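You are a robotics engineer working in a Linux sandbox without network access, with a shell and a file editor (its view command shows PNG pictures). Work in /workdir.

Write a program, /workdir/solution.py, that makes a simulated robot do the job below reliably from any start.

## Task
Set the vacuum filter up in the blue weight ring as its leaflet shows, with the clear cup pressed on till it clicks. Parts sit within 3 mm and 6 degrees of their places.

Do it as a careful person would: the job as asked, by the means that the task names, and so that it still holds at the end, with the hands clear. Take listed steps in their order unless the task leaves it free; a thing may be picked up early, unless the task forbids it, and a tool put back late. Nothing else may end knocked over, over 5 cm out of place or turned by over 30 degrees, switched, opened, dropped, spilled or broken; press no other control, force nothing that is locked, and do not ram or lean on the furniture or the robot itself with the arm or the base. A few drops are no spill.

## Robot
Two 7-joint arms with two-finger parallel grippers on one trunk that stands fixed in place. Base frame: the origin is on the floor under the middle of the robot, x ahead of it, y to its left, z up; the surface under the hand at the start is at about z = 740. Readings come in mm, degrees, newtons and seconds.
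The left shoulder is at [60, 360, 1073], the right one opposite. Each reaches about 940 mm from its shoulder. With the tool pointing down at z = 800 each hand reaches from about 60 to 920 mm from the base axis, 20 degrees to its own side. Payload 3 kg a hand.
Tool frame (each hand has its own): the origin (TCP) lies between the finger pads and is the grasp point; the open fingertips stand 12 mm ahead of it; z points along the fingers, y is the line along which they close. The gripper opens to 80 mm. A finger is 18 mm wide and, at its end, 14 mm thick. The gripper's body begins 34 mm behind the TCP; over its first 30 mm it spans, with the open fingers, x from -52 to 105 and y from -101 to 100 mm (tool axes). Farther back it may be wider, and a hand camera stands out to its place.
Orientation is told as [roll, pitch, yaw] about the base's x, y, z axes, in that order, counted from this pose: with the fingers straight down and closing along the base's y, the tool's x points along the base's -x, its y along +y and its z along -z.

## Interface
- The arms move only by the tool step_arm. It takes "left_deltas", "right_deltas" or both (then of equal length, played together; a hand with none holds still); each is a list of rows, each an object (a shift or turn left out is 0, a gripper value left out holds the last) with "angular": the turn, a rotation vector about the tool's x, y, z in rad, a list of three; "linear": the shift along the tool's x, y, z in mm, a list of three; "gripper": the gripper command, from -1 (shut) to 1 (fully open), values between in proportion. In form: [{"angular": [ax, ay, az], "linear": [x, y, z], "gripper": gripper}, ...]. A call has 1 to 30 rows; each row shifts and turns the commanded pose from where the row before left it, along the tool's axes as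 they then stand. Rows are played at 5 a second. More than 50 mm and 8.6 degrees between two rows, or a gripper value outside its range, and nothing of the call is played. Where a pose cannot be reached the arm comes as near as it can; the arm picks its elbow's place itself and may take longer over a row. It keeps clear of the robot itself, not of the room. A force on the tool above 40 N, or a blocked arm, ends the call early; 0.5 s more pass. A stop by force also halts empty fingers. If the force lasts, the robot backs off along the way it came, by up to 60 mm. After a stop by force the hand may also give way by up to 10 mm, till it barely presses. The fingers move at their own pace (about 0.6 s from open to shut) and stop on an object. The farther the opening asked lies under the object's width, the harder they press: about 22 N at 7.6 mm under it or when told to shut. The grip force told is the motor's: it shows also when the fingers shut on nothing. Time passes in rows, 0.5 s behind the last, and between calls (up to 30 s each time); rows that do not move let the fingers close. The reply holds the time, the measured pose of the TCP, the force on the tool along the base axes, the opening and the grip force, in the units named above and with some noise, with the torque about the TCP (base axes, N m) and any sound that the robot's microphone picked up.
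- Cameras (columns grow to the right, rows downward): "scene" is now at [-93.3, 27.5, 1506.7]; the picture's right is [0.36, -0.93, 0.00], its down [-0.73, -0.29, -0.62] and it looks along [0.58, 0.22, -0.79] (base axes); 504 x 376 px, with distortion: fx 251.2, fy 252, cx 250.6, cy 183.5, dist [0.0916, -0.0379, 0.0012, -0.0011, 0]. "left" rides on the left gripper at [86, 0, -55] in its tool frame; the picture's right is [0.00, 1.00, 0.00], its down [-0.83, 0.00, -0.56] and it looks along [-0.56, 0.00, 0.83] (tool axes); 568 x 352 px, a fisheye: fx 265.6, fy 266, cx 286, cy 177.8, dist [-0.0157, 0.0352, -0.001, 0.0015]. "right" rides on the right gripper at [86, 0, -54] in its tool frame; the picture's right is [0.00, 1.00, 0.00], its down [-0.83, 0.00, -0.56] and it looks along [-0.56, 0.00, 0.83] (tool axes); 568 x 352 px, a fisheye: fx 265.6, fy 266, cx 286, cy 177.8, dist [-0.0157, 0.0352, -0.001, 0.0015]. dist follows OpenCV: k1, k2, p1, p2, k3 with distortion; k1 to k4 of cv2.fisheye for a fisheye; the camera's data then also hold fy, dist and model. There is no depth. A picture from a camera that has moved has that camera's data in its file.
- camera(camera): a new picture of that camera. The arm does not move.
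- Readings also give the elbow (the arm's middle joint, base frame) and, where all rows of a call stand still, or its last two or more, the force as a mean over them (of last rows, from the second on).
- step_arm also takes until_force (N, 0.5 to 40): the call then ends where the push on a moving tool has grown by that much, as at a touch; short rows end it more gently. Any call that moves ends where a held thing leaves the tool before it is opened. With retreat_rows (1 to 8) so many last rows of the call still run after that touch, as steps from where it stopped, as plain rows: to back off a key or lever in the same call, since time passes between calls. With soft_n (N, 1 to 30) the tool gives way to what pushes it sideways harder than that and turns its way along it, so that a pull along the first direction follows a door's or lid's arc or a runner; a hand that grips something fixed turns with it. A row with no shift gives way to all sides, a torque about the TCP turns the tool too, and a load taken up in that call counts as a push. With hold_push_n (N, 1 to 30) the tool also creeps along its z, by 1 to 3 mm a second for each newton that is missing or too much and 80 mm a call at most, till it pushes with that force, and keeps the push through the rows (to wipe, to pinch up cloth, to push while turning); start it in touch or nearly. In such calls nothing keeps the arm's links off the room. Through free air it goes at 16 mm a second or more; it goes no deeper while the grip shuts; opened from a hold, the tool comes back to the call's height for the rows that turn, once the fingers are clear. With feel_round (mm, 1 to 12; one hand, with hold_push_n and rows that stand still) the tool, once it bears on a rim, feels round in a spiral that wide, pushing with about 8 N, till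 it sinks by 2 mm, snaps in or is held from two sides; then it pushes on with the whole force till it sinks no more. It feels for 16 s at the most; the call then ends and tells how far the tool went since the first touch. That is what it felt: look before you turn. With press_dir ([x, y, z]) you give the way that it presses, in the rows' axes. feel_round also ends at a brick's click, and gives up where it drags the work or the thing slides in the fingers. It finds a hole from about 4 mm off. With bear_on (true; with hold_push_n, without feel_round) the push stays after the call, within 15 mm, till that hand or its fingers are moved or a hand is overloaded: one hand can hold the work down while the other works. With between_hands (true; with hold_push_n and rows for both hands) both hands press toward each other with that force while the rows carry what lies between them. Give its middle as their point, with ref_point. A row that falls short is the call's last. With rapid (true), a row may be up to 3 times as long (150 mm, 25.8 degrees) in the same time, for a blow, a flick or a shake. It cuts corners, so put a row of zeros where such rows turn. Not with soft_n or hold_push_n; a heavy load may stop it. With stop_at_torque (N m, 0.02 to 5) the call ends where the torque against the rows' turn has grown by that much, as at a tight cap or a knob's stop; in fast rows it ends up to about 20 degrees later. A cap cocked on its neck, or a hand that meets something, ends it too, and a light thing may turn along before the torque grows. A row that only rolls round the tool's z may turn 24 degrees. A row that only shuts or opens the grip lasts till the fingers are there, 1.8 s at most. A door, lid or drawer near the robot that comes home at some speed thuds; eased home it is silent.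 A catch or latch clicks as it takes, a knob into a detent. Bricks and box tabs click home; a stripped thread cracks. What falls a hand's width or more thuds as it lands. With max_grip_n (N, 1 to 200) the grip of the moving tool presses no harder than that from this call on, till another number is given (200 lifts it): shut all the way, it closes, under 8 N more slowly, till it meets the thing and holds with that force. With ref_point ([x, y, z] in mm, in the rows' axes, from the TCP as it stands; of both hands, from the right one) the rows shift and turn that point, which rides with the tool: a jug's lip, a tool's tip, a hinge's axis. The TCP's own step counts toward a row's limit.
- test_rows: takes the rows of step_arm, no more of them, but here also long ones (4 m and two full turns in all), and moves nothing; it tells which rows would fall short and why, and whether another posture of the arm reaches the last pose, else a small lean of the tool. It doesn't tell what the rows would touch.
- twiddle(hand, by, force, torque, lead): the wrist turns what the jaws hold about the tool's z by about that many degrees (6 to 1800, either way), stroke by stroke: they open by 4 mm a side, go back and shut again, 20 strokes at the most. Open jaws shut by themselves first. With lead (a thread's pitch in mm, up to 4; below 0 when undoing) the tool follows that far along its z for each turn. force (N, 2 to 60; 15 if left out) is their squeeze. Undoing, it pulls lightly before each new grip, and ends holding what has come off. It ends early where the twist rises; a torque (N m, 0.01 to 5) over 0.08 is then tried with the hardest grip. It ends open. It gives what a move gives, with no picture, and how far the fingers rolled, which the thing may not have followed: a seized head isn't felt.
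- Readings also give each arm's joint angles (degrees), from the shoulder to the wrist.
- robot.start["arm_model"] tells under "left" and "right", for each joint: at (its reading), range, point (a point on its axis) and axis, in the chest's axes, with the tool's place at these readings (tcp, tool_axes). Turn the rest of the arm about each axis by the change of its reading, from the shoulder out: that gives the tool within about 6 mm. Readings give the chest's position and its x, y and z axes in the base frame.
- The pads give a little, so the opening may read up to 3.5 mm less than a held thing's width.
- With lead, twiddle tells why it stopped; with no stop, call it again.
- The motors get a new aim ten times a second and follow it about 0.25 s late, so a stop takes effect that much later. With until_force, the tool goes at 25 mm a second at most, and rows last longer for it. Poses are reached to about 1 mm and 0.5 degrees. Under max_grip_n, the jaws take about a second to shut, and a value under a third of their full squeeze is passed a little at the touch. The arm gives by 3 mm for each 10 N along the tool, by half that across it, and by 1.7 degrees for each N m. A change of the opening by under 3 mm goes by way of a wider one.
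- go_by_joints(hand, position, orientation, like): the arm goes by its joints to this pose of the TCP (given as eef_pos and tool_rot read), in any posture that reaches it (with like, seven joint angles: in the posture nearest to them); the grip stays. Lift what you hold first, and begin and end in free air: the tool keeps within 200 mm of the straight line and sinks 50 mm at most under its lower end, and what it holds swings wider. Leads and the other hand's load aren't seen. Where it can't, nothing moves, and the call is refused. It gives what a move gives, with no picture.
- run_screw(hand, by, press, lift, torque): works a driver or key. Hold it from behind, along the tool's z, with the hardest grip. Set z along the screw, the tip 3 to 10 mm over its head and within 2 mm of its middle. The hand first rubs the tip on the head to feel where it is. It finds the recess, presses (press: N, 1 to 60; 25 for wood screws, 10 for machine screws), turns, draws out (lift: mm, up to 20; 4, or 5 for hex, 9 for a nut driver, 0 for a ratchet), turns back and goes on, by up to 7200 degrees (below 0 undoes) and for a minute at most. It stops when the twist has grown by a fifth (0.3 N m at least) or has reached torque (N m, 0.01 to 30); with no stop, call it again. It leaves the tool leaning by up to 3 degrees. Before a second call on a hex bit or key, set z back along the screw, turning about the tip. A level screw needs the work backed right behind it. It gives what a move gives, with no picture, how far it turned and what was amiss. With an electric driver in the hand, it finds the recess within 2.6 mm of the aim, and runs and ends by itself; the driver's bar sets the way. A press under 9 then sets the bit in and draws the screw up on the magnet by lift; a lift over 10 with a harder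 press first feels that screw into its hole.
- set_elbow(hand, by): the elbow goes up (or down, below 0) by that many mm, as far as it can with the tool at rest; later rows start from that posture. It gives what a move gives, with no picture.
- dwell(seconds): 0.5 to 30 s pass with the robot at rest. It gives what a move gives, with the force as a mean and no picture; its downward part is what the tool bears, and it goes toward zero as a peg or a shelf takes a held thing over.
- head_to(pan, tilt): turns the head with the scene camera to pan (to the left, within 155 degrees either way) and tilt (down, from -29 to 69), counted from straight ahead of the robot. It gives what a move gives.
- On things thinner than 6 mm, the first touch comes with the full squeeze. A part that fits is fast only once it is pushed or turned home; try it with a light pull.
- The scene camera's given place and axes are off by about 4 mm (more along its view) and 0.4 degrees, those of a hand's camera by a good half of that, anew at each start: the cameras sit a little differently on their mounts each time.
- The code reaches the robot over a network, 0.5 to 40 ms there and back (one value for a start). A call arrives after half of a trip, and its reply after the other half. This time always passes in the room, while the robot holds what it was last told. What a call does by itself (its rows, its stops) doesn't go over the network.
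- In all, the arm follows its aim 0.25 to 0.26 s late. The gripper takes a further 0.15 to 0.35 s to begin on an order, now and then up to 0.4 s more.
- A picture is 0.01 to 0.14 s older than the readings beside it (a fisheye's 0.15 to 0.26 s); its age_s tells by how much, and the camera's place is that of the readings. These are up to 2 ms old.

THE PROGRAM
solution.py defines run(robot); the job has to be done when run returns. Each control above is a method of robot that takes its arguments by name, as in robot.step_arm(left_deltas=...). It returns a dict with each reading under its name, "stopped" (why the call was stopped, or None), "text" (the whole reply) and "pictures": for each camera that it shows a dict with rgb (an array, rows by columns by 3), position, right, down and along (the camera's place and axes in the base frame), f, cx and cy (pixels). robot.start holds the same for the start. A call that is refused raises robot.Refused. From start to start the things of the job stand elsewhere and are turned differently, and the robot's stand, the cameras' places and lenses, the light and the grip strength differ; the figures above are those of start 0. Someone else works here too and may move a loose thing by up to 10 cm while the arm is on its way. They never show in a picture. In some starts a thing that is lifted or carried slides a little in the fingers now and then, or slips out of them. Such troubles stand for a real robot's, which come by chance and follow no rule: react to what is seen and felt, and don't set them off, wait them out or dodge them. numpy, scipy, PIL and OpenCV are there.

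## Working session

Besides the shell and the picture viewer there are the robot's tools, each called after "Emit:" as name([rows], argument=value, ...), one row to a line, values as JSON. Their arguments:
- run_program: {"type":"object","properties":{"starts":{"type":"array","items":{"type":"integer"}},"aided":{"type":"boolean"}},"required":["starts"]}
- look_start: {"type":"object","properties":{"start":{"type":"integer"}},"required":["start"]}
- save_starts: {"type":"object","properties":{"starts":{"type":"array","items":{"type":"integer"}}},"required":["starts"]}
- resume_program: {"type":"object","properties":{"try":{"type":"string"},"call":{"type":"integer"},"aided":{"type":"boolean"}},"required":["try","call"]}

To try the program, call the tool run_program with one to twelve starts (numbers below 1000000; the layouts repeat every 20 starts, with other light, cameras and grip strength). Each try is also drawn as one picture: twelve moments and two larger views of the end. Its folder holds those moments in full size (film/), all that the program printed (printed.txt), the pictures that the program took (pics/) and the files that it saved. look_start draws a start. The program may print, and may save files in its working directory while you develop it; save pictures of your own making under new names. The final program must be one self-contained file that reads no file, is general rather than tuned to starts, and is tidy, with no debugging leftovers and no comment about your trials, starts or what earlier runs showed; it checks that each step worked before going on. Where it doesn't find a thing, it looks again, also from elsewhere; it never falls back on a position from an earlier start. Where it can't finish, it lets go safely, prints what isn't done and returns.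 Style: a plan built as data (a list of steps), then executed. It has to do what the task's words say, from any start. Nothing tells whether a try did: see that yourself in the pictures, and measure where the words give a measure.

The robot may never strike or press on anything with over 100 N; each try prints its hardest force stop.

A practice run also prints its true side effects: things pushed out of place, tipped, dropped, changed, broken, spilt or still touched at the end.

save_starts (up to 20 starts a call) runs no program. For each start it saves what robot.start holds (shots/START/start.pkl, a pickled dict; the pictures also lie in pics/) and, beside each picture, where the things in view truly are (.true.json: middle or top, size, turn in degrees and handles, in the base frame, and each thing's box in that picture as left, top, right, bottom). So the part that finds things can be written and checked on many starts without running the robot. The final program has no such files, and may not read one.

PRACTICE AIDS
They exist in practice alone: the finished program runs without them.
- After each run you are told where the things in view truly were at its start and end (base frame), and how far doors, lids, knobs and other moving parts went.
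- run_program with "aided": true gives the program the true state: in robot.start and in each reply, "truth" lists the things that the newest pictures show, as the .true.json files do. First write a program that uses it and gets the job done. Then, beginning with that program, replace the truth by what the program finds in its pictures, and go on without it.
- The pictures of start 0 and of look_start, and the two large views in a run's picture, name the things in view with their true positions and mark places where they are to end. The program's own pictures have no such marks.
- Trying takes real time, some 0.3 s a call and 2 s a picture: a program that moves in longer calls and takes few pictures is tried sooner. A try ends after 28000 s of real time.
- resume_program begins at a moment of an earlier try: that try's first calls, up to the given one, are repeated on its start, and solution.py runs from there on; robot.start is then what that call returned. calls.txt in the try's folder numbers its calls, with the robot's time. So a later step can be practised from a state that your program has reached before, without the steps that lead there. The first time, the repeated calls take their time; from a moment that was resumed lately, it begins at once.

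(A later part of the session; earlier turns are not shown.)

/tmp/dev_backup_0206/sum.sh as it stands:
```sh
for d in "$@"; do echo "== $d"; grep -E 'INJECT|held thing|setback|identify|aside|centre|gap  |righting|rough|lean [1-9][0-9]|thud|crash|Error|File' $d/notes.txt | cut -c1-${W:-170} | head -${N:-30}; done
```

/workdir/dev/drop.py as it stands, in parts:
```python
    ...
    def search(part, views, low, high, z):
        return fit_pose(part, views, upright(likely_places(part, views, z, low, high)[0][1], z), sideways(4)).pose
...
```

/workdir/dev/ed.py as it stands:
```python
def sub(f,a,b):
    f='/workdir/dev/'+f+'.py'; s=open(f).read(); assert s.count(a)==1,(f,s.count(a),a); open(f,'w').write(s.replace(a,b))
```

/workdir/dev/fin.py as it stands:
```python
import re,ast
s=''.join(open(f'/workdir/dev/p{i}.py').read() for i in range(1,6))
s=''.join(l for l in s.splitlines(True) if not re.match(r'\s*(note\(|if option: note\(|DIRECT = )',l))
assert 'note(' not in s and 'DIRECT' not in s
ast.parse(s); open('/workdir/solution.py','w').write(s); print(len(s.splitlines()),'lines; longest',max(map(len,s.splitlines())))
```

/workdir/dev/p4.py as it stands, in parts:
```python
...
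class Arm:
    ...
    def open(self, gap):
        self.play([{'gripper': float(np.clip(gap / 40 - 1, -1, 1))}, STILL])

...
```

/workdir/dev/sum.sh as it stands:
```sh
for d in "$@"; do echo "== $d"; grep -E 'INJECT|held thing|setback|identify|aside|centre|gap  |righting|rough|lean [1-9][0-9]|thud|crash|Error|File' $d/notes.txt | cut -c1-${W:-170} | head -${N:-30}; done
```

```bash
cd /workdir; sed -n 400,720p dev/p5.py; cat dev/p9.py
```

```text
        for ahead, hold in ways_to_hold(arm, part, band, lean):
            takes = ways_to_take(bench, hold, pose)
            for after, _ in ways_to_release(hold)[:1] if takes else ():
                options += [(cost + ahead + after, arm, tcp, axes, hold, spun) for cost, tcp, axes, spun in takes]
    return options


def rough_holds(bench, part, pose):
    """Options (cost, arm, tcp, axes, hold, pose) with which a lying part can at least be taken somewhere else."""
    options, middle = [], part.middle(pose)
    for arm, pitch, yaw in product(bench.arms, (-20, -10, 0, 15, 30), range(0, 360, 15)) if pose.tilt > 20 else ():
        axes = tool_axes([0, pitch, yaw])
        across = (part.hull(pose) - middle) @ axes[:, 1]
        tcp = np.r_[middle[:2], max(middle[2], TABLE + 17)] + (across.min() + across.max()) / 2 * axes[:, 1]
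        hold = Hold(arm, part, np.ptp(across), Pose((pose.foot - tcp) @ axes, axes.T @ pose.frame), rough=True)
        cost = bench.strain(arm, tcp, axes, hold.least_opening, [(part, pose)]) if hold.width < 68 else np.inf
        if cost < MOST_STRAIN:
            options.append((cost + pose.tilt + 30, arm, tcp, axes, hold, pose))
    return options


def choose_hold(bench, step):
    """The best hold on the part, and the part's pose as that hold counts it; or None."""
    part, pose = step.part, step.part.plain(bench.places[step.part])
    fallen = part.settles(pose.tilt) != part.tilts[0]
    direct = direct_holds(bench, step, pose)
    option = bench.best_reachable([option for option in direct if option[0] < (30 if fallen else 70)])
    DIRECT = option is not None
    option = option or bench.best_reachable(direct + righting_holds(bench, part, pose) + rough_holds(bench, part, pose))
    if option: note('grasp', part, None, 'direct_holds' if DIRECT else 'rough_holds' if option[4].rough else 'righting_holds', option[1].side, 'cost %.1f' % option[0], tool_angles(option[3]).round(), 'lean %.0f' % angle_between(option[4].local.axis, -UP), round(option[4].width, 1))
    return option and option[4:]


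def take(bench, hold, pose):
    """Come down over the part, measure it twice on the way, grip it and lift it."""
    part = hold.part
    arm, views = hold.arm, []
    tcp, axes = hold.tool(pose)
    bench.reached_for.append((tcp, axes))
    bench.astray.add(part)
    clear = part.hull(pose)[:, 2].max() + 8 - arm.fingers(tcp, axes, 0)[:, 2].min()
    bench.travel(arm, tcp + (clear + 45) * UP, axes)
    for rise in (clear + 45, clear):
        arm.descend(hold.tool(pose)[0] + rise * UP, axes, within=2)
        views.append(arm.look())
        fit = refit(part, views[-1:], pose, bench.others(part))
        note('look', part, fit)
        if fit.points > 40 and fit.support < part.sure:
            raise Setback(f'the {part.name} is no longer where it was')
        fit = refit(part, views, pose, bench.others(part))
        pose = Pose(fit.pose.foot, pose.frame if pose.tilt < 0.01 else fit.pose.frame)
    tcp, axes = hold.tool(pose)
    cramped = bench.distance(arm.fingers(tcp, axes, hold.opening), [part]).min() < 6
    arm.open(hold.least_opening if cramped else hold.opening)
    arm.move(tcp + clear * UP, axes, 20, within=0.8)
    arm.descend(tcp, axes, within=0.6)
    arm.close()
    hold.set_pose(pose)
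    if hold.rough:
        hold.width = max(arm.gap, 10)
    else:
        hold.local.foot[1] = 0
    if not hold.is_firm():
        note('gap', part, None, arm.gap)
        raise Setback(f'the fingers did not get hold of the {part.name}')
    bench.hold = hold
    bench.astray.remove(part)
    del bench.places[part]
    arm.move(arm.tcp + (20 + part.stem) * UP, axes, 12)


def measure_hold(bench, view, trust):
    """See how the part sits in the fingers: it may have slid down, shifted or turned.

    With trust, a slide is preferred unless the picture clearly shows more.
    """
    hold = bench.hold
    if not hold.is_firm():
        raise Setback(f'the {hold.part.name} has slipped')
    pose, others, (x, y, z) = hold.pose(), bench.others(hold.part), hold.arm.axes.T
    slid = fit_pose(hold.part, [view], pose.shifted(-3 * UP), [3.5 * UP], others=others)
    free = fit_pose(hold.part, [view], slid.pose, [x, 0.7 * y, 2 * z], [4 * y, 1.5 * x], hold.arm.tcp, others)
    moved = np.linalg.norm((free.pose.foot - slid.pose.foot)[:2]) > 1.5 or angle_between(free.pose.axis, pose.axis) > 3
    fit = free if not trust or (moved and free.support > slid.support + 0.1) else slid
    note('slid', hold.part, slid, 'by', slid.pose.foot - pose.foot, hold=pose)
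    note('free', hold.part, free, 'by', free.pose.foot - slid.pose.foot, 'USED' * (fit is free))
    if fit.support > hold.part.sure:
        hold.set_pose(fit.pose)


def let_go(bench):
    """Open the hand and lift it clear; the part counts as astray till it has been seen."""
    hold, bench.hold = bench.hold, None
    bench.lose(hold.part, hold.pose())
    hold.arm.open(hold.opening)
    hold.arm.move(hold.arm.tcp + 55 * UP, step=15)


def set_aside(bench):
    """Put the held part down on a free spot, as upright as the hand allows."""
    hold, options = bench.hold, []
    for (crowding, spot), (cost, pose) in product(bench.free_spots(hold.arm), ways_to_release(hold)[:12]):
        for heading in range(0, 360, 20):
            spin = leaning(0, heading)
            tool = hold.tool(Pose(spin @ pose.foot + [*spot, 0], spin @ pose.frame))
            strain = bench.strain(hold.arm, *tool, hold.opening) + bench.staleness(*tool)
            options.append((crowding + cost + strain, hold.arm, *tool))
    option = bench.best_reachable(options)
    if option is None:
        raise Setback(f'there is no room to put the {hold.part.name} down')
    _, arm, tcp, axes = option
    note('aside', hold.part, None, tcp, 'tilt %.0f' % hold.pose(tcp, axes).tilt, tool_angles(axes).round(), option[0])
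    bench.travel(arm, tcp + 25 * UP, axes)
    arm.feel(tcp - 2 * UP, axes, 3)
    let_go(bench)


def make_room(bench, part):
    """Put the nearest of the loose parts that stand around this one somewhere else."""
    middle = part.middle(bench.places[part])
    gaps = {other: np.linalg.norm(other.middle(pose) - middle) - other.radius for other, pose in bench.places.items()
            if other not in [part] + bench.stack + bench.moved_aside and other.lowest(pose) < TABLE + 3}
    for other in sorted((other for other in gaps if gaps[other] < 110), key=gaps.get):
        option = bench.best_reachable(righting_holds(bench, other, other.plain(bench.places[other])))
        if option:
            note('aside', other, None, 'to make room', option[0])
            bench.astray.add(part)
            bench.moved_aside.append(other)
            take(bench, *option[4:])
            set_aside(bench)
            return
    raise Setback(f'no hand gets at the {part.name}')


def seating_pose(bench, step, axes):
    """The tool's pose, near those axes, with the held part upright in its place.

    The fingers do not fit into the base, so a plate is let go with the fingertips on the base's rim.
    """
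    hold, seat = bench.hold, bench.seat(step).foot
    axis = axes @ hold.local.axis
    axes = turn(angle_between(axis, UP) * unit(np.cross(axis, UP))) @ axes
    toward_ring = np.clip(bench.places[RING].foot - seat, -0.5, 0.5) * [1, 1, 0]
    tcp = seat + toward_ring - axes @ hold.local.foot
    if step.part.flat:
        tcp[2] += max(0, bench.places[BASE].at(BASE.height)[2] - hold.arm.fingers(tcp, axes, hold.width)[:, 2].min())
    return tcp, axes


def lower_into_place(bench, step, axes, trust, nudge):
    """Line the part up over its seat, nudged along the line of sight, and feel it down; return whether it went in."""
    part, arm = step.part, bench.hold.arm
    entry = 0 if part.flat else bench.top() - bench.seat(step).foot[2]
    tcp, axes = seating_pose(bench, step, axes)
    bench.travel(arm, tcp + (entry + 22) * UP, axes)
    view = arm.look()
    measure_hold(bench, view, trust)
    fit = fit_pose(step.onto, [view], bench.places[step.onto], sideways(1.5), others=bench.others(step.onto))
    note('target', step.onto, fit)
    if fit.points > 40:
        if fit.support < 0.75 * step.onto.sure:
            raise Setback(f'the {step.onto.name} is no longer where it was')
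        bench.places[step.onto] = fit.pose
    tcp, axes = seating_pose(bench, step, axes)
    tcp += nudge * np.cross(axes[:, 1], UP)
    arm.move(tcp + (entry + 4) * UP, axes, 10, within=0.5)
    touched = entry > 12 and arm.feel(tcp + 5 * UP, axes, step.push, 4)
    if entry > 12 and not touched:
        arm.move(tcp + 5 * UP, axes, within=0.5)
    touched = touched or arm.feel(tcp - 6 * UP, axes, step.push, 3)
    if step.clicks and not bench.link.clicks:
        touched |= arm.feel(arm.tcp - 8 * UP, axes, 15, 2)
    note('down', part, None, 'off', arm.tcp - tcp, touched, 'clicks', bench.link.clicks, 'force', bench.link.readings[arm.side + '_ft_force'])
    if step.clicks and bench.link.clicks:
        return True
    if touched and arm.tcp[2] - tcp[2] > 2.5 and not part.flat:
        measure_hold(bench, arm.look(), trust)
        tcp, axes = seating_pose(bench, step, axes)
    return touched and arm.tcp[2] - tcp[2] < 2.5


def accept(bench, step, views):
    """Check that the part sits right, from more sides if the views leave a doubt, and count it as done."""
    if not ((views and check_seated(bench, step, views))
            or check_seated(bench, step, look_at(bench, bench.seat(step).foot, step.part.height + 70, 2))):
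        raise Setback(f'the {step.part.name} does not sit right')
    bench.astray.discard(step.part)
    bench.stack.append(step.part)


def set_in_place(bench, step):
    """Bring the held part to its seat, let go and check; if the hold does not allow that, put it down for a new one."""
    arm = bench.hold.arm
    option = bench.best_reachable([(cost + (angle_between(axes[:, 1], arm.axes[:, 1]) / 100) ** 2, arm, tcp, axes)
                                   for cost, arm, tcp, axes in ways_to_seat(bench, step, bench.hold) if cost < 80])
    if option is None or bench.hold.failures > 1:
        set_aside(bench)
        return
    if step.clicks:
        bench.link.clicks = 0
    for trust, nudge in ((True, 0), (False, 0), (False, 1.7), (False, -1.7)):
        if lower_into_place(bench, step, option[3], trust, nudge):
            let_go(bench)
            accept(bench, step, [arm.look()])
            return
        arm.move(arm.tcp + 20 * UP, step=10)
    bench.hold.failures += 1
    raise Setback(f'the {step.part.name} does not go into its place')


def centre_plate(bench, step):
    """Sweep a plate that rests on the base's rim into the recess, closing the fingers just over the rim, both ways."""
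    plate, rim = step.part, bench.places[BASE].at(BASE.height)
    off, tcp = plate.middle(bench.places[plate]) - rim, rim + (Arm.FINGERTIP + 2) * UP
    close = [(BASE, bench.places[BASE]), (plate, bench.seat(step))]
    bench.astray.add(plate)
    for quarter in (90, 0):
        frames = [tool_axes([0, 0, heading_of(off) + quarter + half]) for half in (0, 180)]
        option = bench.best_reachable([(bench.strain(arm, tcp, axes, 80, close), arm, tcp, axes)
                                       for arm in bench.arms for axes in frames])
        note('centre', plate, None, off, option and option[0])
        if option:
            _, arm, _, axes = option
            bench.travel(arm, tcp + 25 * UP, axes)
            arm.open(80)
            arm.descend(tcp, axes, within=0.5)
            arm.play([{'gripper': gap / 40 - 1} for gap in np.linspace(75, 2 * plate.radius + 0.5, 8)] + [STILL] * 2)
            arm.open(80)
            arm.move(tcp + 45 * UP, axes, 15)
    accept(bench, step, [])


def regroup(bench):
    """After a setback: note what has slipped, lift the hands clear and see what still stands."""
    if bench.hold and not bench.hold.is_firm():
        part, pose = bench.hold.part, bench.hold.pose()
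        bench.lose(part, resting(part, part.middle(pose)[:2], pose.frame))
        bench.hold = None
    for arm in bench.arms:
        if arm.tcp[2] < SAFE_HEIGHT - 20:
            if not bench.holds(arm):
                arm.open(arm.gap + 16)
            arm.play(arm.rows([(arm.tcp + 60 * UP, arm.axes)], 15))
        if not bench.holds(arm):
            arm.open(80)
    if bench.surveyed:
        check_stack(bench)


# ------------------------------------------------------------------------- carrying the plan out

SPARE_ROUNDS = 30
REPEATS = 4


def advance(bench):
    """Do what the first open step of the plan needs next."""
    step = PLAN[len(bench.stack) - 1]
    part = step.part
    if bench.hold and bench.hold.part is not part:
        set_aside(bench)
    if part in bench.astray:
        find(bench, step)
    pose, seat = bench.places.get(part), bench.seat(step).foot
    if pose and is_seated(bench, step, pose) and (bench.link.clicks or not step.clicks):
        bench.places[part] = upright(pose.foot, seat[2])
        bench.stack.append(part)
        return
    for later in PLAN:
        if later.part in bench.astray:
            find(bench, later)
    if bench.hold:
        set_in_place(bench, step)
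    elif part.flat and np.linalg.norm(part.middle(pose) - seat) < part.radius:
        centre_plate(bench, step)
    elif chosen := choose_hold(bench, step):
        take(bench, *chosen)
        set_in_place(bench, step)
    else:
        make_room(bench, part)


def run(robot):
    bench, setbacks = Bench(robot), []
    for _ in range(len(PLAN) + SPARE_ROUNDS):
        try:
            if setbacks:
                regroup(bench)
            if not bench.surveyed:
                survey(bench)
            advance(bench)
            setbacks = []
        except Setback as setback:
            print('Setback:', setback)
            note('setback', None, None, setback)
            setbacks.append(str(setback))
        if len(bench.stack) > len(PLAN) or any(setbacks.count(text) >= REPEATS for text in setbacks):
            break
    for arm in bench.arms:
        try:
            if bench.holds(arm):
                set_aside(bench)
            bench.withdraw(arm)
        except Setback as setback:
            print('Setback:', setback)
    undone = [step.part.name for step in PLAN if step.part not in bench.stack]
    if undone:
        print('Not in place:', ', '.join(undone))
    elif not bench.link.clicks:
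        print('All parts are in place and the cup was pressed on, but no click was heard.')
    else:
        print('The vacuum filter is set up.')


# ---- development harness
import pickle, traceback, zlib
np.set_printoptions(precision=1, suppress=True, linewidth=200)
TN={'flask weight ring':RING,'side-arm flask':FLASK,'rubber bung':BUNG,'funnel base':BASE,'sieve plate':SIEVE,'filter disc':DISC,'funnel cup':CUP,'funnel lid':LID}
DEV=dict(truth={},log=[],calls=0,t=0,notes=[],count=None,done=set(),bench=None,rng=None)
NF=[]
def out(*a): NF.append(' '.join(str(x) for x in a))
class Spy:
    def __init__(s,robot): s._r=robot; s.start=robot.start; s.Refused=robot.Refused
    def __getattr__(s,name):
        f=getattr(s._r,name)
        def g(**k):
            b=DEV['bench']; r=None
            if name=='step_arm' and DEV['count'] is not None and b.hold and 'until_force' not in k:
                key=b.hold.arm.side+'_deltas'; rows=k.get(key,[])
                for i,row in enumerate(rows):
                    DEV['count']-=np.linalg.norm(row.get('linear',[0,0,0]))
                    if DEV['count']<0:
                        DEV['count']=None
                        if i: f(**{key:rows[:i]})
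                        r=f(**{key:[dict(row,gripper=min(1,(b.hold.width+16)/40-1))]+[STILL]*4}); out('   INJECT drop',b.hold.part.name,r.get(b.hold.arm.side+'_eef_pos'),[l for l in r['text'].split('\n') if 'heard' in l])
                        r=dict(f(**{key:[{'gripper':-1},STILL]}),stopped='the held thing left the tool'); break
            if r is None: r=f(**k)
            DEV['calls']+=1; DEV['t']=r.get('time_s',DEV['t'])
            t=r.get('truth')
            if t is not None and name=='camera':
                t=t.get('things',t) if isinstance(t,dict) else t
                DEV['all']=t; DEV['truth']={TN[q['name']]:q for q in t if q['name'] in TN}
            if name=='go_by_joints': out('   [call %d] go_by_joints'%DEV['calls'],k['hand'],b.link.readings[k['hand']+'_eef_pos'],b.link.readings[k['hand']+'_joint angles'],'->',r[k['hand']+'_joint angles'])
            hd=[l for l in r.get('text','').split('\n') if 'heard' in l]
            if hd or (r.get('stopped') and 'as much as was asked' not in str(r['stopped'])): out('   [call %d t %.0f]'%(DEV['calls'],DEV['t']),hd,str(r.get('stopped'))[:70],r.get('left_eef_pos'),r.get('right_eef_pos'))
            return r
        return g
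_look=Arm.look
def look(s):
    v=_look(s); DEV['log'].append(dict(tag='',hand=s.side,pic=dict(v.lens),pos=v.tcp,rot=s.link.readings[s.side+'_tool_rot'],gap=v.gap,truth=DEV.get('all',[]),error=s.camera.error.copy(),table=s.camera.table_rgb,call=DEV['calls'],notes=[],places={p.name:(q.foot,q.frame) for p,q in DEV['bench'].places.items()})); return v
Arm.look=look
_init=Bench.__init__
def init(s,robot): DEV['bench']=s; _init(s,robot)
Bench.__init__=init
_close=Arm.close
def close(s):
    _close(s); b=DEV['bench']; part=PLAN[len(b.stack)-1].part; rng=DEV['rng']; DEV['count']=None
    if part not in DEV['done'] and rng.random()<FAULT.get('drop',{}).get(part.name,0):
        DEV['done'].add(part); near=np.linalg.norm(s.tcp[:2]-b.places[RING].foot[:2]); rise=max(0,b.top()+30+(s.tcp[2]-b.places[part].foot[2])-s.tcp[2])
        lo,hi=FAULT.get('where',(0,1)); DEV['count']=10+rng.uniform(lo,hi)*(near+rise)
Arm.close=close
_let_go=let_go
def let_go(bench):
    h=bench.hold; rng=DEV['rng']; DEV['count']=None
    if FAULT.get('offset') and h.part.name in FAULT['offset'] and ('off',h.part) not in DEV['done']:
        DEV['done'].add(('off',h.part)); d=rng.uniform(*FAULT['offset'][h.part.name]); a=rng.uniform(0,6.28); t=h.arm.tcp+[d*np.cos(a),d*np.sin(a),0]
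        h.arm.move(h.arm.tcp+2*UP); h.arm.move(t+2*UP,within=.4); h.arm.feel(t-3*UP,h.arm.axes,3)
        out('   INJECT offset',h.part.name,(h.pose().foot-bench.places[BASE].foot),'tool',(h.pose().foot-bench.places[BASE].foot)@h.arm.axes)
    _let_go(bench)
def note(tag,part,fit,*more,hold=None):
    o='%4d v%-3d %-8s %-11s'%(DEV['calls'],len(DEV['log'])-1,tag,part.name if part else '')
    t=DEV['truth'].get(part)
    if fit is not None:
        o+=' sup %.2f/%d foot %s tilt %.1f'%(fit.support,fit.points,fit.pose.foot,fit.pose.tilt)
        if t:
            c=np.array(t['centre'],float)
            if part is FLASK: a=np.radians(t['yaw']); c[:2]-=2.5*np.array([np.cos(a),np.sin(a)])
            o+=' err %s ttilt %s'%(fit.pose.at(part.height/2)-c,t['tilt'])
            if hold is not None: o+=' holderr %s'%(hold.at(part.height/2)-c)
            if tag=='placed': o+=' true %s'%c
        if DEV['log']: DEV['log'][-1]['notes'].append((tag,part.name,fit.pose.foot,fit.pose.frame,None if hold is None else (hold.foot,hold.frame)))
    out(o,*more)
_run=run
def run(robot):
    DEV['rng']=np.random.default_rng(zlib.crc32(robot.start['pictures']['scene']['rgb'].tobytes())+FAULT.get('seed',0))
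    try: _run(Spy(robot))
    except Exception: out(traceback.format_exc()); print(traceback.format_exc().splitlines()[-1][:150])
    open('notes.txt','w').write('\n'.join(NF)+'\n')
    pickle.dump(DEV['log'],open('log.pkl','wb'))
```

```bash
cd /workdir/dev && python3 fin.py; cd ..; ls -la runs/042_start140 runs/042_start149 runs/042_start135; N=60 W=220 sh dev/sum.sh runs/042_start140; grep -h ' sag ' runs/042_*/notes.txt | awk '{print $5}' | sort -n | awk '{a[NR]=$1} END{print NR, a[1], a[int(NR*.1)], a[int(NR*.5)], a[int(NR*.9)], a[int(NR*.97)], a[NR]}'
```

```text
1570 lines; longest 120
runs/042_start135:
total 1552
drwxr-xr-x   2 agent agent    4096 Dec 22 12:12 .
drwxr-xr-x 154 agent agent    4096 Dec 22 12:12 ..
-rw-r--r--   1 agent agent   13835 Jan  1  1970 calls.txt
-rw-r--r--   1 agent agent 1452085 Jan  1  1970 film.png
-rw-r--r--   1 agent agent   17236 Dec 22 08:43 notes.txt
-rw-r--r--   1 agent agent     428 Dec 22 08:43 printed.txt
-rw-r--r--   1 agent agent   83048 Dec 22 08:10 solution.py

runs/042_start140:
total 1488
drwxr-xr-x   2 agent agent    4096 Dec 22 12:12 .
drwxr-xr-x 154 agent agent    4096 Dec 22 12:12 ..
-rw-r--r--   1 agent agent   18514 Jan  1  1970 calls.txt
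-rw-r--r--   1 agent agent 1383420 Jan  1  1970 film.png
-rw-r--r--   1 agent agent   19821 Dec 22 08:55 notes.txt
-rw-r--r--   1 agent agent     253 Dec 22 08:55 printed.txt
-rw-r--r--   1 agent agent   83048 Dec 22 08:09 solution.py

runs/042_start149:
total 23812
drwxr-xr-x   2 agent agent     4096 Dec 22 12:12 .
drwxr-xr-x 154 agent agent     4096 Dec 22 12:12 ..
-rw-r--r--   1 agent agent     4489 Jan  1  1970 calls.txt
-rw-r--r--   1 agent agent  1340995 Jan  1  1970 film.png
-rw-r--r--   1 agent agent 22925152 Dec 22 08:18 log.pkl
-rw-r--r--   1 agent agent     5823 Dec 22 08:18 notes.txt
-rw-r--r--   1 agent agent      265 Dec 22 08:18 printed.txt
-rw-r--r--   1 agent agent    83048 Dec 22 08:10 solution.py
== runs/042_start140
  89 v17  grasp    bung        direct_holds left cost 4.6 [ 0. 10.  0.] lean 10 35.5
   INJECT drop cup [651.5, 155.8, 863.0] []
   [call 232 t 347] [] the held thing left the tool [651.5, 155.8, 863.0] [383.2, -499.7, 1082.7]
 232 v35  setback              the left hand has lost what it held
 274 v43  identify cup         sup 0.60/954 foot [652.6 155.8 740. ] tilt 0.0 err [ 0.6 -0.2  0.2] ttilt 0 at [654.3 155.6] share 0.85
   INJECT drop lid [436.1, 182.3, 996.5] ['heard: thud']
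   [call 324 t 520] [] the held thing left the tool [380.1, 499.2, 1079.0] [436.1, 182.3, 996.5]
 324 v49  setback              the right hand has lost what it held
 365 v57  identify lid         sup 0.70/376 foot [429.7 179.5 765.4] tilt 138.0 err [-0.4 -0.4  0.3] ttilt 140 at [420.9 184.6] share 0.75
 383 v60  identify lid         sup 0.33/454 foot [478.5 123.  812.5] tilt 161.4 err [ 57.4 -56.7  44.6] ttilt 140 at [510.9 159.6] share 0.13
 422 v69  identify lid         sup 0.55/588 foot [ 490.1 -255.5  785.3] tilt 179.1 err [  68.1 -439.3   16.7] ttilt 140 at [ 502.5 -257.5] share 0.70
 436 v72  identify lid         sup 0.21/385 foot [174.8 311.2 765.4] tilt 138.0 err [-238.1  126.3    0.3] ttilt 140 at [207.5 285. ] share 0.00
 454 v75  identify lid         sup 0.25/415 foot [843.2 154.6 767.2] tilt 180.0 err [421.2 -29.4  -1.4] ttilt 140 at [832.5 155. ] share 0.00
 468 v78  identify lid         sup 0.35/543 foot [594.7 429.8 767.2] tilt 180.0 err [172.7 245.8  -1.4] ttilt 140 at [580. 430.] share 0.00
 468 v78  setback              the lid is not to be found
 507 v86  identify lid         sup 0.66/415 foot [429.7 179.2 765.4] tilt 138.0 err [-0.4 -0.5  0.3] ttilt 140 at [423.4 184.6] share 1.00
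 564 v98  identify lid         sup 0.12/430 foot [310.3 522.4 765.4] tilt 138.0 err [-119.5  333.7    0.3] ttilt 140 at [302.5 525. ] share 0.00
 578 v101 identify lid         sup 0.27/472 foot [429.8 545.1 765.4] tilt 138.0 err [ 13.3 368.3   0.3] ttilt 140 at [427.5 542.5] share 0.00
 594 v104 identify lid         sup 0.43/478 foot [813.  -46.1 777.3] tilt 103.3 err [ 404.1 -229.    19.2] ttilt 140 at [847.5 -52.5] share 0.48
 610 v107 identify lid         sup 0.22/469 foot [498.6 535.2 765.4] tilt 138.0 err [ 84.1 356.3   0.3] ttilt 140 at [490.  517.5] share 0.00
 610 v107 setback              the lid is not to be found
 649 v115 identify lid         sup 0.67/417 foot [429.7 179.4 765.4] tilt 138.0 err [-0.5 -0.7  0.3] ttilt 140 at [423.4 182.1] share 1.00
 704 v127 identify lid         sup 0.29/474 foot [433.1 557.1 765.4] tilt 138.0 err [ 16.1 380.8   0.3] ttilt 140 at [427.5 542.5] share 0.00
 723 v130 identify lid         sup 0.48/483 foot [826.7 -41.8 790.4] tilt 112.6 err [ 417.1 -223.8   30.2] ttilt 140 at [870. -45.] share 0.42
 736 v133 identify lid         sup 0.56/573 foot [ 490.  -255.   785.2] tilt 178.9 err [  68.2 -438.8   16.6] ttilt 140 at [ 492.5 -255. ] share 0.70
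 752 v136 identify lid         sup 0.28/577 foot [512.2 429.5 767.2] tilt 180.0 err [ 90.2 245.5  -1.4] ttilt 140 at [530.  432.5] share 0.00
 752 v136 setback              the lid is not to be found
 793 v144 identify lid         sup 0.69/416 foot [429.4 179.4 765.4] tilt 138.0 err [-0.7 -0.4  0.3] ttilt 140 at [423.4 184.6] share 1.00
 845 v156 identify lid         sup 0.56/586 foot [ 490.1 -255.3  785.1] tilt 179.4 err [  68.2 -439.3   16.5] ttilt 140 at [ 502.5 -257.5] share 0.69
 863 v159 identify lid         sup 0.26/412 foot [843.  154.4 767.2] tilt 180.0 err [421.  -29.6  -1.4] ttilt 140 at [832.5 155. ] share 0.00
 881 v162 identify lid         sup 0.57/557 foot [ 489.8 -255.5  785.2] tilt 178.6 err [  68.1 -439.5   16.6] ttilt 140 at [ 477.5 -267.5] share 0.71
 897 v165 identify lid         sup 0.35/538 foot [595.  429.5 767.2] tilt 180.0 err [173.  245.5  -1.4] ttilt 140 at [580. 430.] share 0.00
 897 v165 setback              the lid is not to be found
487 -4 -1 2 11 32 140
```

```bash
cd /workdir; cat > dev/t24.py <<'E'
import glob,re,numpy as np,collections
rows=collections.defaultdict(list)
for f in sorted(glob.glob('/workdir/runs/0[2-4]*/notes.txt')):
    for l in open(f):
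        m=re.search(r'identify (.+?)\s+sup ([\d.]+)/(\d+) foot \[(.*?)\] tilt ([\d.]+) err \[(.*?)\] ttilt (\S+) .*share ([\d.]+)',l)
        if m:
            n,s,p,foot,tilt,err,tt,sh=m.groups(); e=np.linalg.norm(np.array(err.split(),float)); z=float(foot.split()[2])
            rows[n].append((float(s),float(sh),e,float(tilt),z,tt,f.split('/')[-2]))
T={'lid':(0,138,180),'bung':(0,60,90,180),'cup':(0,96,180),'funnel base':(62,111,180),'flask':(0,92,101),'sieve':(0,),'filter disc':(0,)}
for n,r in rows.items():
    print('==',n,len(r))
    good=sorted(x for x in r if x[2]<4)
    print(' true lowest:',[(x[0],x[1],x[3],x[4]) for x in good[:8]])
    bad=sorted((x for x in r if x[2]>=4),reverse=True)
    print(' false highest:',[(x[0],x[1],round(x[2]),x[3],x[4],x[6]) for x in bad[:6]])
    print(' false settled:',[(x[0],x[1],round(x[2]),x[3],x[4],x[6]) for x in bad if x[3] in T[n]][:6])
E
python3 dev/t24.py; ls runs/*/log.pkl | wc -l; ls runs/03[5-9]*/log.pkl runs/04*/log.pkl | tr '\n' ' '
```

```text
== cup 18
 true lowest: [(0.6, 0.85, 0.0, 740.0), (0.63, 0.93, 96.0, 771.5), (0.64, 0.97, 96.0, 771.5), (0.67, 0.86, 0.0, 740.0), (0.7, 0.84, 0.0, 740.0), (0.72, 0.43, 0.3, 883.1), (0.72, 0.84, 0.0, 740.0), (0.73, 0.88, 0.0, 740.0)]
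 false highest: []
 false settled: []
== flask 63
 true lowest: [(0.31, 0.94, 101.0, 774.4), (0.37, 0.87, 101.0, 774.4), (0.37, 0.94, 101.0, 774.4), (0.41, 0.86, 101.0, 774.4), (0.45, 0.87, 101.0, 774.4), (0.45, 0.92, 101.0, 774.4), (0.46, 0.82, 101.0, 774.4), (0.46, 0.85, 101.0, 774.4)]
 false highest: [(0.25, 0.22, 35, 101.0, 774.4, '037_start135'), (0.24, 0.19, 52, 101.0, 774.4, '026_start63'), (0.23, 0.17, 52, 101.0, 774.4, '026_start63'), (0.23, 0.0, 595, 101.0, 774.4, '026_start63'), (0.22, 0.25, 27, 101.0, 774.4, '042_start135'), (0.22, 0.0, 203, 101.0, 774.4, '037_start136')]
 false settled: [(0.25, 0.22, 35, 101.0, 774.4, '037_start135'), (0.24, 0.19, 52, 101.0, 774.4, '026_start63'), (0.23, 0.17, 52, 101.0, 774.4, '026_start63'), (0.23, 0.0, 595, 101.0, 774.4, '026_start63'), (0.22, 0.25, 27, 101.0, 774.4, '042_start135'), (0.22, 0.0, 203, 101.0, 774.4, '037_start136')]
== bung 72
 true lowest: [(0.75, 0.98, 60.0, 748.2), (0.75, 0.99, 60.0, 748.2), (0.75, 0.99, 60.0, 748.2), (0.76, 0.99, 60.0, 748.2), (0.8, 0.99, 60.0, 748.2), (0.84, 0.99, 180.0, 763.0), (0.85, 0.99, 60.0, 748.2), (0.86, 0.98, 60.0, 748.2)]
 false highest: [(0.62, 0.0, 128, 164.8, 766.9, '025_start60'), (0.47, 0.0, 347, 128.2, 778.3, '025_start60'), (0.47, 0.0, 346, 133.9, 779.8, '025_start60'), (0.46, 0.0, 1551, 175.0, 767.1, '028_start55'), (0.44, 0.0, 1547, 169.7, 768.5, '028_start55'), (0.41, 0.0, 1399, 134.2, 770.2, '028_start55')]
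 false settled: [(0.39, 0.0, 328, 180.0, 763.0, '025_start60'), (0.38, 0.0, 1476, 60.0, 748.2, '028_start55'), (0.36, 0.0, 327, 180.0, 763.0, '025_start60'), (0.35, 0.69, 1654, 60.0, 748.2, '028_start55'), (0.34, 0.85, 405, 180.0, 763.0, '025_start60'), (0.34, 0.0, 1555, 90.0, 757.8, '028_start55')]
== sieve 85
 true lowest: [(0.66, 0.95, 0.0, 740.0), (0.69, 0.95, 0.0, 740.0), (0.72, 0.97, 0.0, 740.0), (0.74, 0.95, 0.0, 740.0), (0.75, 0.97, 0.0, 740.0), (0.79, 0.83, 0.0, 740.0), (0.8, 0.93, 0.0, 740.0), (0.86, 0.66, 5.9, 741.5)]
 false highest: [(0.98, 0.0, 10, 8.9, 893.1, '023_start62'), (0.97, 0.0, 10, 10.0, 893.4, '023_start62'), (0.91, 0.0, 151, 2.9, 792.0, '032_start105'), (0.9, 0.0, 10, 10.4, 893.0, '023_start62'), (0.88, 0.0, 9, 7.0, 892.5, '021_start60'), (0.88, 0.0, 9, 6.4, 892.3, '021_start60')]
 false settled: [(0.82, 0.83, 149, 0.0, 740.0, '021_start60'), (0.65, 0.0, 150, 0.0, 790.0, '032_start105'), (0.43, 0.46, 505, 0.0, 740.0, '023_start62'), (0.38, 0.63, 152, 0.0, 740.0, '021_start60'), (0.22, 0.34, 638, 0.0, 740.0, '032_start105'), (0.21, 0.56, 568, 0.0, 740.0, '031_start108')]
== funnel base 50
 true lowest: [(0.59, 0.61, 62.0, 744.3), (0.6, 0.15, 62.0, 743.5), (0.6, 0.18, 62.0, 743.5), (0.61, 0.09, 62.0, 743.5), (0.61, 0.16, 62.0, 743.5), (0.61, 0.16, 62.0, 743.5), (0.61, 0.27, 62.0, 743.5), (0.61, 0.59, 62.0, 744.3)]
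 false highest: [(0.47, 0.62, 734, 127.5, 795.3, '024_start60'), (0.39, 0.67, 454, 125.7, 826.1, '024_start60'), (0.39, 0.51, 421, 124.5, 828.5, '024_start60'), (0.38, 0.47, 433, 113.2, 835.9, '024_start60'), (0.38, 0.02, 184, 180.0, 799.6, '024_start60'), (0.37, 0.44, 503, 108.9, 812.4, '029_start44')]
 false settled: [(0.38, 0.02, 184, 180.0, 799.6, '024_start60'), (0.37, 0.02, 134, 180.0, 799.6, '024_start60'), (0.36, 0.01, 272, 180.0, 799.6, '029_start44'), (0.35, 0.02, 134, 180.0, 799.6, '024_start60'), (0.28, 0.57, 638, 111.0, 785.7, '024_start60'), (0.23, 0.5, 628, 180.0, 799.6, '024_start60')]
== filter disc 60
 true lowest: [(0.48, 0.65, 0.0, 740.0), (0.5, 0.67, 0.0, 740.0), (0.7, 0.53, 5.5, 740.2), (0.71, 0.35, 1.3, 765.8), (0.72, 0.53, 0.0, 790.0), (0.76, 0.56, 0.0, 790.0), (0.76, 0.77, 0.0, 790.0), (0.8, 0.58, 6.0, 743.6)]
 false highest: [(0.82, 0.0, 187, 10.5, 883.9, '032_start108'), (0.77, 0.0, 130, 9.6, 885.7, '042_start135'), (0.67, 0.0, 523, 105.7, 761.7, '034_start104'), (0.62, 0.0, 360, 0.5, 778.5, '031_start104'), (0.52, 0.0, 303, 8.5, 745.9, '031_start104'), (0.47, 0.48, 141, 95.4, 761.2, '032_start104')]
 false settled: [(0.25, 0.22, 53, 0.0, 740.0, '031_start104'), (0.24, 0.0, 616, 0.0, 740.0, '031_start104'), (0.22, 0.29, 131, 0.0, 790.0, '034_start104'), (0.21, 0.0, 497, 0.0, 740.0, '032_start104'), (0.19, 0.0, 609, 0.0, 790.0, '031_start104'), (0.16, 0.0, 582, 0.0, 740.0, '031_start104')]
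== lid 55
 true lowest: [(0.66, 1.0, 138.0, 765.4), (0.67, 1.0, 138.0, 765.4), (0.69, 1.0, 138.0, 765.4), (0.7, 0.75, 138.0, 765.4), (0.84, 1.0, 0.0, 740.0), (0.93, 1.0, 0.0, 740.0), (0.93, 1.0, 0.0, 740.0), (0.94, 1.0, 0.0, 740.0)]
 false highest: [(0.58, 0.72, 984, 167.7, 785.0, '042_start141'), (0.57, 0.71, 985, 178.0, 785.1, '042_start141'), (0.57, 0.71, 445, 178.6, 785.2, '042_start140'), (0.56, 0.7, 444, 178.9, 785.2, '042_start140'), (0.56, 0.69, 445, 179.4, 785.1, '042_start140'), (0.56, 0.0, 1036, 179.0, 785.2, '042_start141')]
 false settled: [(0.35, 0.0, 300, 180.0, 767.2, '042_start140'), (0.35, 0.0, 300, 180.0, 767.2, '042_start140'), (0.31, 0.0, 780, 180.0, 767.2, '042_start141'), (0.3, 0.0, 786, 138.0, 765.4, '042_start141'), (0.29, 0.0, 381, 138.0, 765.4, '042_start140'), (0.28, 0.0, 262, 180.0, 767.2, '042_start140')]
104
runs/035_start200/log.pkl runs/035_start201/log.pkl runs/035_start202/log.pkl runs/035_start203/log.pkl runs/035_start204/log.pkl runs/035_start205/log.pkl runs/035_start206/log.pkl runs/035_start207/log.pkl runs/035_start209/log.pkl runs/036_start210/log.pkl runs/036_start211/log.pkl runs/036_start212/log.pkl runs/036_start214/log.pkl runs/036_start215/log.pkl runs/036_start216/log.pkl runs/036_start217/log.pkl runs/036_start218/log.pkl runs/036_start219/log.pkl runs/037_start130/log.pkl runs/042_start146/log.pkl runs/042_start149/log.pkl 
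```

```bash
cd /workdir; N=40 W=200 sh dev/sum.sh runs/042_start135 runs/042_start149 runs/037_start130; cat dev/t23.py; cat dev/ed.py; cat dev/lv.py
```

```text
== runs/042_start135
   INJECT drop flask [392.5, 41.3, 888.2] []
   [call 75 t 124] [] the held thing left the tool [392.5, 41.3, 888.2] [380.8, -500.0, 1082.2]
  75 v15  setback              the left hand has lost what it held
 103 v20  identify flask       sup 0.22/816 foot [374.8  30.  774.4] tilt 101.0 err [ 17.   10.3 -18.5] ttilt 105 at [372.   24.2] share 0.25
 130 v26  identify flask       sup 0.14/1010 foot [524.  -18.7 774.4] tilt 101.0 err [245.6 -21.2 -18.5] ttilt 105 at [592.7 -46.6] share 0.00
 146 v29  identify flask       sup 0.13/845 foot [406.  145.1 740. ] tilt 0.0 err [ 81.4 164.4   9.1] ttilt 105 at [402.7 138.4] share 0.02
 188 v38  identify flask       sup 0.12/948 foot [195.1 -70.6 740. ] tilt 0.0 err [-129.5  -51.3    9.1] ttilt 105 at [215.  -62.5] share 0.00
 200 v41  identify flask       sup 0.50/1224 foot [354.7  21.1 797.1] tilt 104.6 err [ 0.9 -0.8  1. ] ttilt 105 at [310. -45.] share 0.50
 201 v41  grasp    flask       righting_holds left cost 25.4 [  0. -25.  55.] lean 80 65.5
 214 v43  aside    flask       [528.3 215.2 766.7] tilt 30 [  0.  50. -20.] 30.11524753981625
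 246 v49  identify flask       sup 0.50/947 foot [526.2 212.5 740. ] tilt 0.0 err [ 0.7 -0.1  0.1] ttilt 0 at [525.7 212.3] share 0.91
   INJECT drop bung [489.1, -1.4, 897.7] ['heard: thud']
   [call 304 t 664] [] the held thing left the tool [380.0, 500.1, 1079.8] [489.1, -1.4, 897.7]
 304 v55  setback              the right hand has lost what it held
 347 v63  identify bung        sup 0.95/307 foot [474.8   4.  740. ] tilt 0.0 err [-0.2  0.   0.5] ttilt 0 at [476.1   6. ] share 0.99
   INJECT drop funnel base [510.5, -131.6, 848.8] []
   [call 392 t 829] [] the held thing left the tool [380.0, 500.1, 1079.9] [510.5, -131.6, 848.8]
 392 v69  setback              the right hand has lost what it held
 433 v77  identify funnel base sup 0.69/805 foot [ 510.3 -131.9  746. ] tilt 0.0 err [-0.7  0.1 -0.2] ttilt 0 at [ 510.2 -131.7] share 0.47
   INJECT drop sieve [419.8, -78.7, 925.1] ['heard: thud']
   [call 483 t 1006] [] the held thing left the tool [380.8, 499.7, 1080.0] [419.8, -78.7, 925.1]
 483 v83  setback              the right hand has lost what it held
 528 v91  identify sieve       sup 0.93/244 foot [413.4 -58.2 741. ] tilt 5.1 err [ 0.3 -0.1  0.8] ttilt 0 at [414.7 -58.8] share 0.66
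   INJECT drop filter disc [372.9, -0.9, 924.6] ['heard: thud']
   [call 572 t 1156] [] the held thing left the tool [372.9, -0.9, 924.6] [380.0, -499.3, 1079.7]
 572 v97  setback              the left hand has lost what it held
 598 v102 identify filter disc sup 0.77/269 foot [371.8  24.5 885.7] tilt 9.6 err [ -1.8  51.2 119.7] ttilt 180 at [372.1  23.8] share 0.00
 628 v108 identify filter disc sup 0.84/322 foot [374.5 -27.7 766.2] tilt 0.7 err [ 0.4 -0.7  0.2] ttilt 180 at [370.5 -36. ] share 0.59
 628 v108 setback              no hand gets at the filter disc
 641 v110 setback              no hand gets at the filter disc
 654 v112 setback              no hand gets at the filter disc
 667 v114 setback              no hand gets at the filter disc
== runs/042_start149
  94 v17  grasp    bung        direct_holds left cost 5.8 [ -0.  10. -20.] lean 10 35.5
   INJECT drop funnel base [586.7, -8.6, 934.4] ['heard: thud']
   [call 144 t 216] [] the held thing left the tool [586.7, -8.6, 934.4] [382.1, -501.0, 1080.9]
 144 v23  setback              the left hand has lost what it held
 187 v31  identify funnel base sup 0.61/543 foot [559.4  25.  743.5] tilt 62.0 err [-0.5 -0.  -0.5] ttilt 62 at [601.8  13.8] share 0.27
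 187 v31  setback              no hand gets at the funnel base
 199 v33  setback              no hand gets at the funnel base
 212 v35  setback              no hand gets at the funnel base
 225 v37  setback              no hand gets at the funnel base
== runs/037_start130
   INJECT drop funnel base [562.8, -126.4, 937.2] ['heard: thud']
   [call 146 t 243] [] the held thing left the tool [379.6, 498.7, 1078.1] [562.8, -126.4, 937.2]
 146 v23  setback              the right hand has lost what it held
 188 v31  identify funnel base sup 0.71/565 foot [ 603.5 -103.6  743.5] tilt 62.0 err [0.4 0.1 0.5] ttilt 62 at [645.5 -89. ] share 0.26
 188 v31  setback              no hand gets at the funnel base
 201 v33  setback              no hand gets at the funnel base
 214 v35  setback              no hand gets at the funnel base
 227 v37  setback              no hand gets at the funnel base
import sys
src=open('/workdir/dev/t17.py').read().split('rng=np.random')[0]; exec(src)
def case(run,part,foot,tilt,head,moved={}):
    b,things=setup(run)
    for step in PLAN:
        if step.part is part: break
        b.places[step.part]=b.seat(step); b.stack.append(step.part)
    b.places[part]=Pose(np.array(foot,float),leaning(tilt,head)); b.places.update(moved); t0=time.time(); print(run,part.name,*chain(b,step),'%.0f s'%(time.time()-t0))
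case('037_start130',BASE,(603.5,-103.6,743.5),62,19)
case('037_start135',SIEVE,(413.8,-66.9,740),0,0,{CUP:upright((561,136),740)})
case('037_start135',BUNG,(452.3,12.4,748.2),60,70)
case('034_start110',SIEVE,(522.8,-124,740),0,0)
def sub(f,a,b):
    f='/workdir/dev/'+f+'.py'; s=open(f).read(); assert s.count(a)==1,(f,s.count(a),a); open(f,'w').write(s.replace(a,b))
import sys,pickle; sys.path.insert(0,'/workdir/dev')
from vt import *
def logviews(run,cal=True):
    L=pickle.load(open(f'/workdir/runs/{run}/log.pkl','rb')); cams={'left':Camera(),'right':Camera()}; V=[]
    for l in L:
        c=cams[l['hand']]
        v=View(c,l['pic'],np.array(l['pos']),rpy(*l['rot']),l['gap']); v.T=tr(l); v.hand=l['hand']; v.notes=l['notes']; v.truth=l['truth']; v.call=l['call']; v.tag=l['tag']; v.hold=l.get('hold'); V.append(v)
        if cal: c.error=l['error']
    return V
```

```bash
cd /workdir/dev && python3 - <<'E'
from ed import sub
sub('p1',"""tilts=(0, 138, 180), tips=(80, 160))""","""tilts=(0, 138, 180), tips=(80, 160),
           proof=(0.62, 0.4))""")
E
mkdir -p v6; cp p[1-59].py v6/; python3 fin.py; python3 -m pyflakes ../solution.py 2>&1 | head
```

```text
1571 lines; longest 120
python3.13: No module named pyflakes
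```

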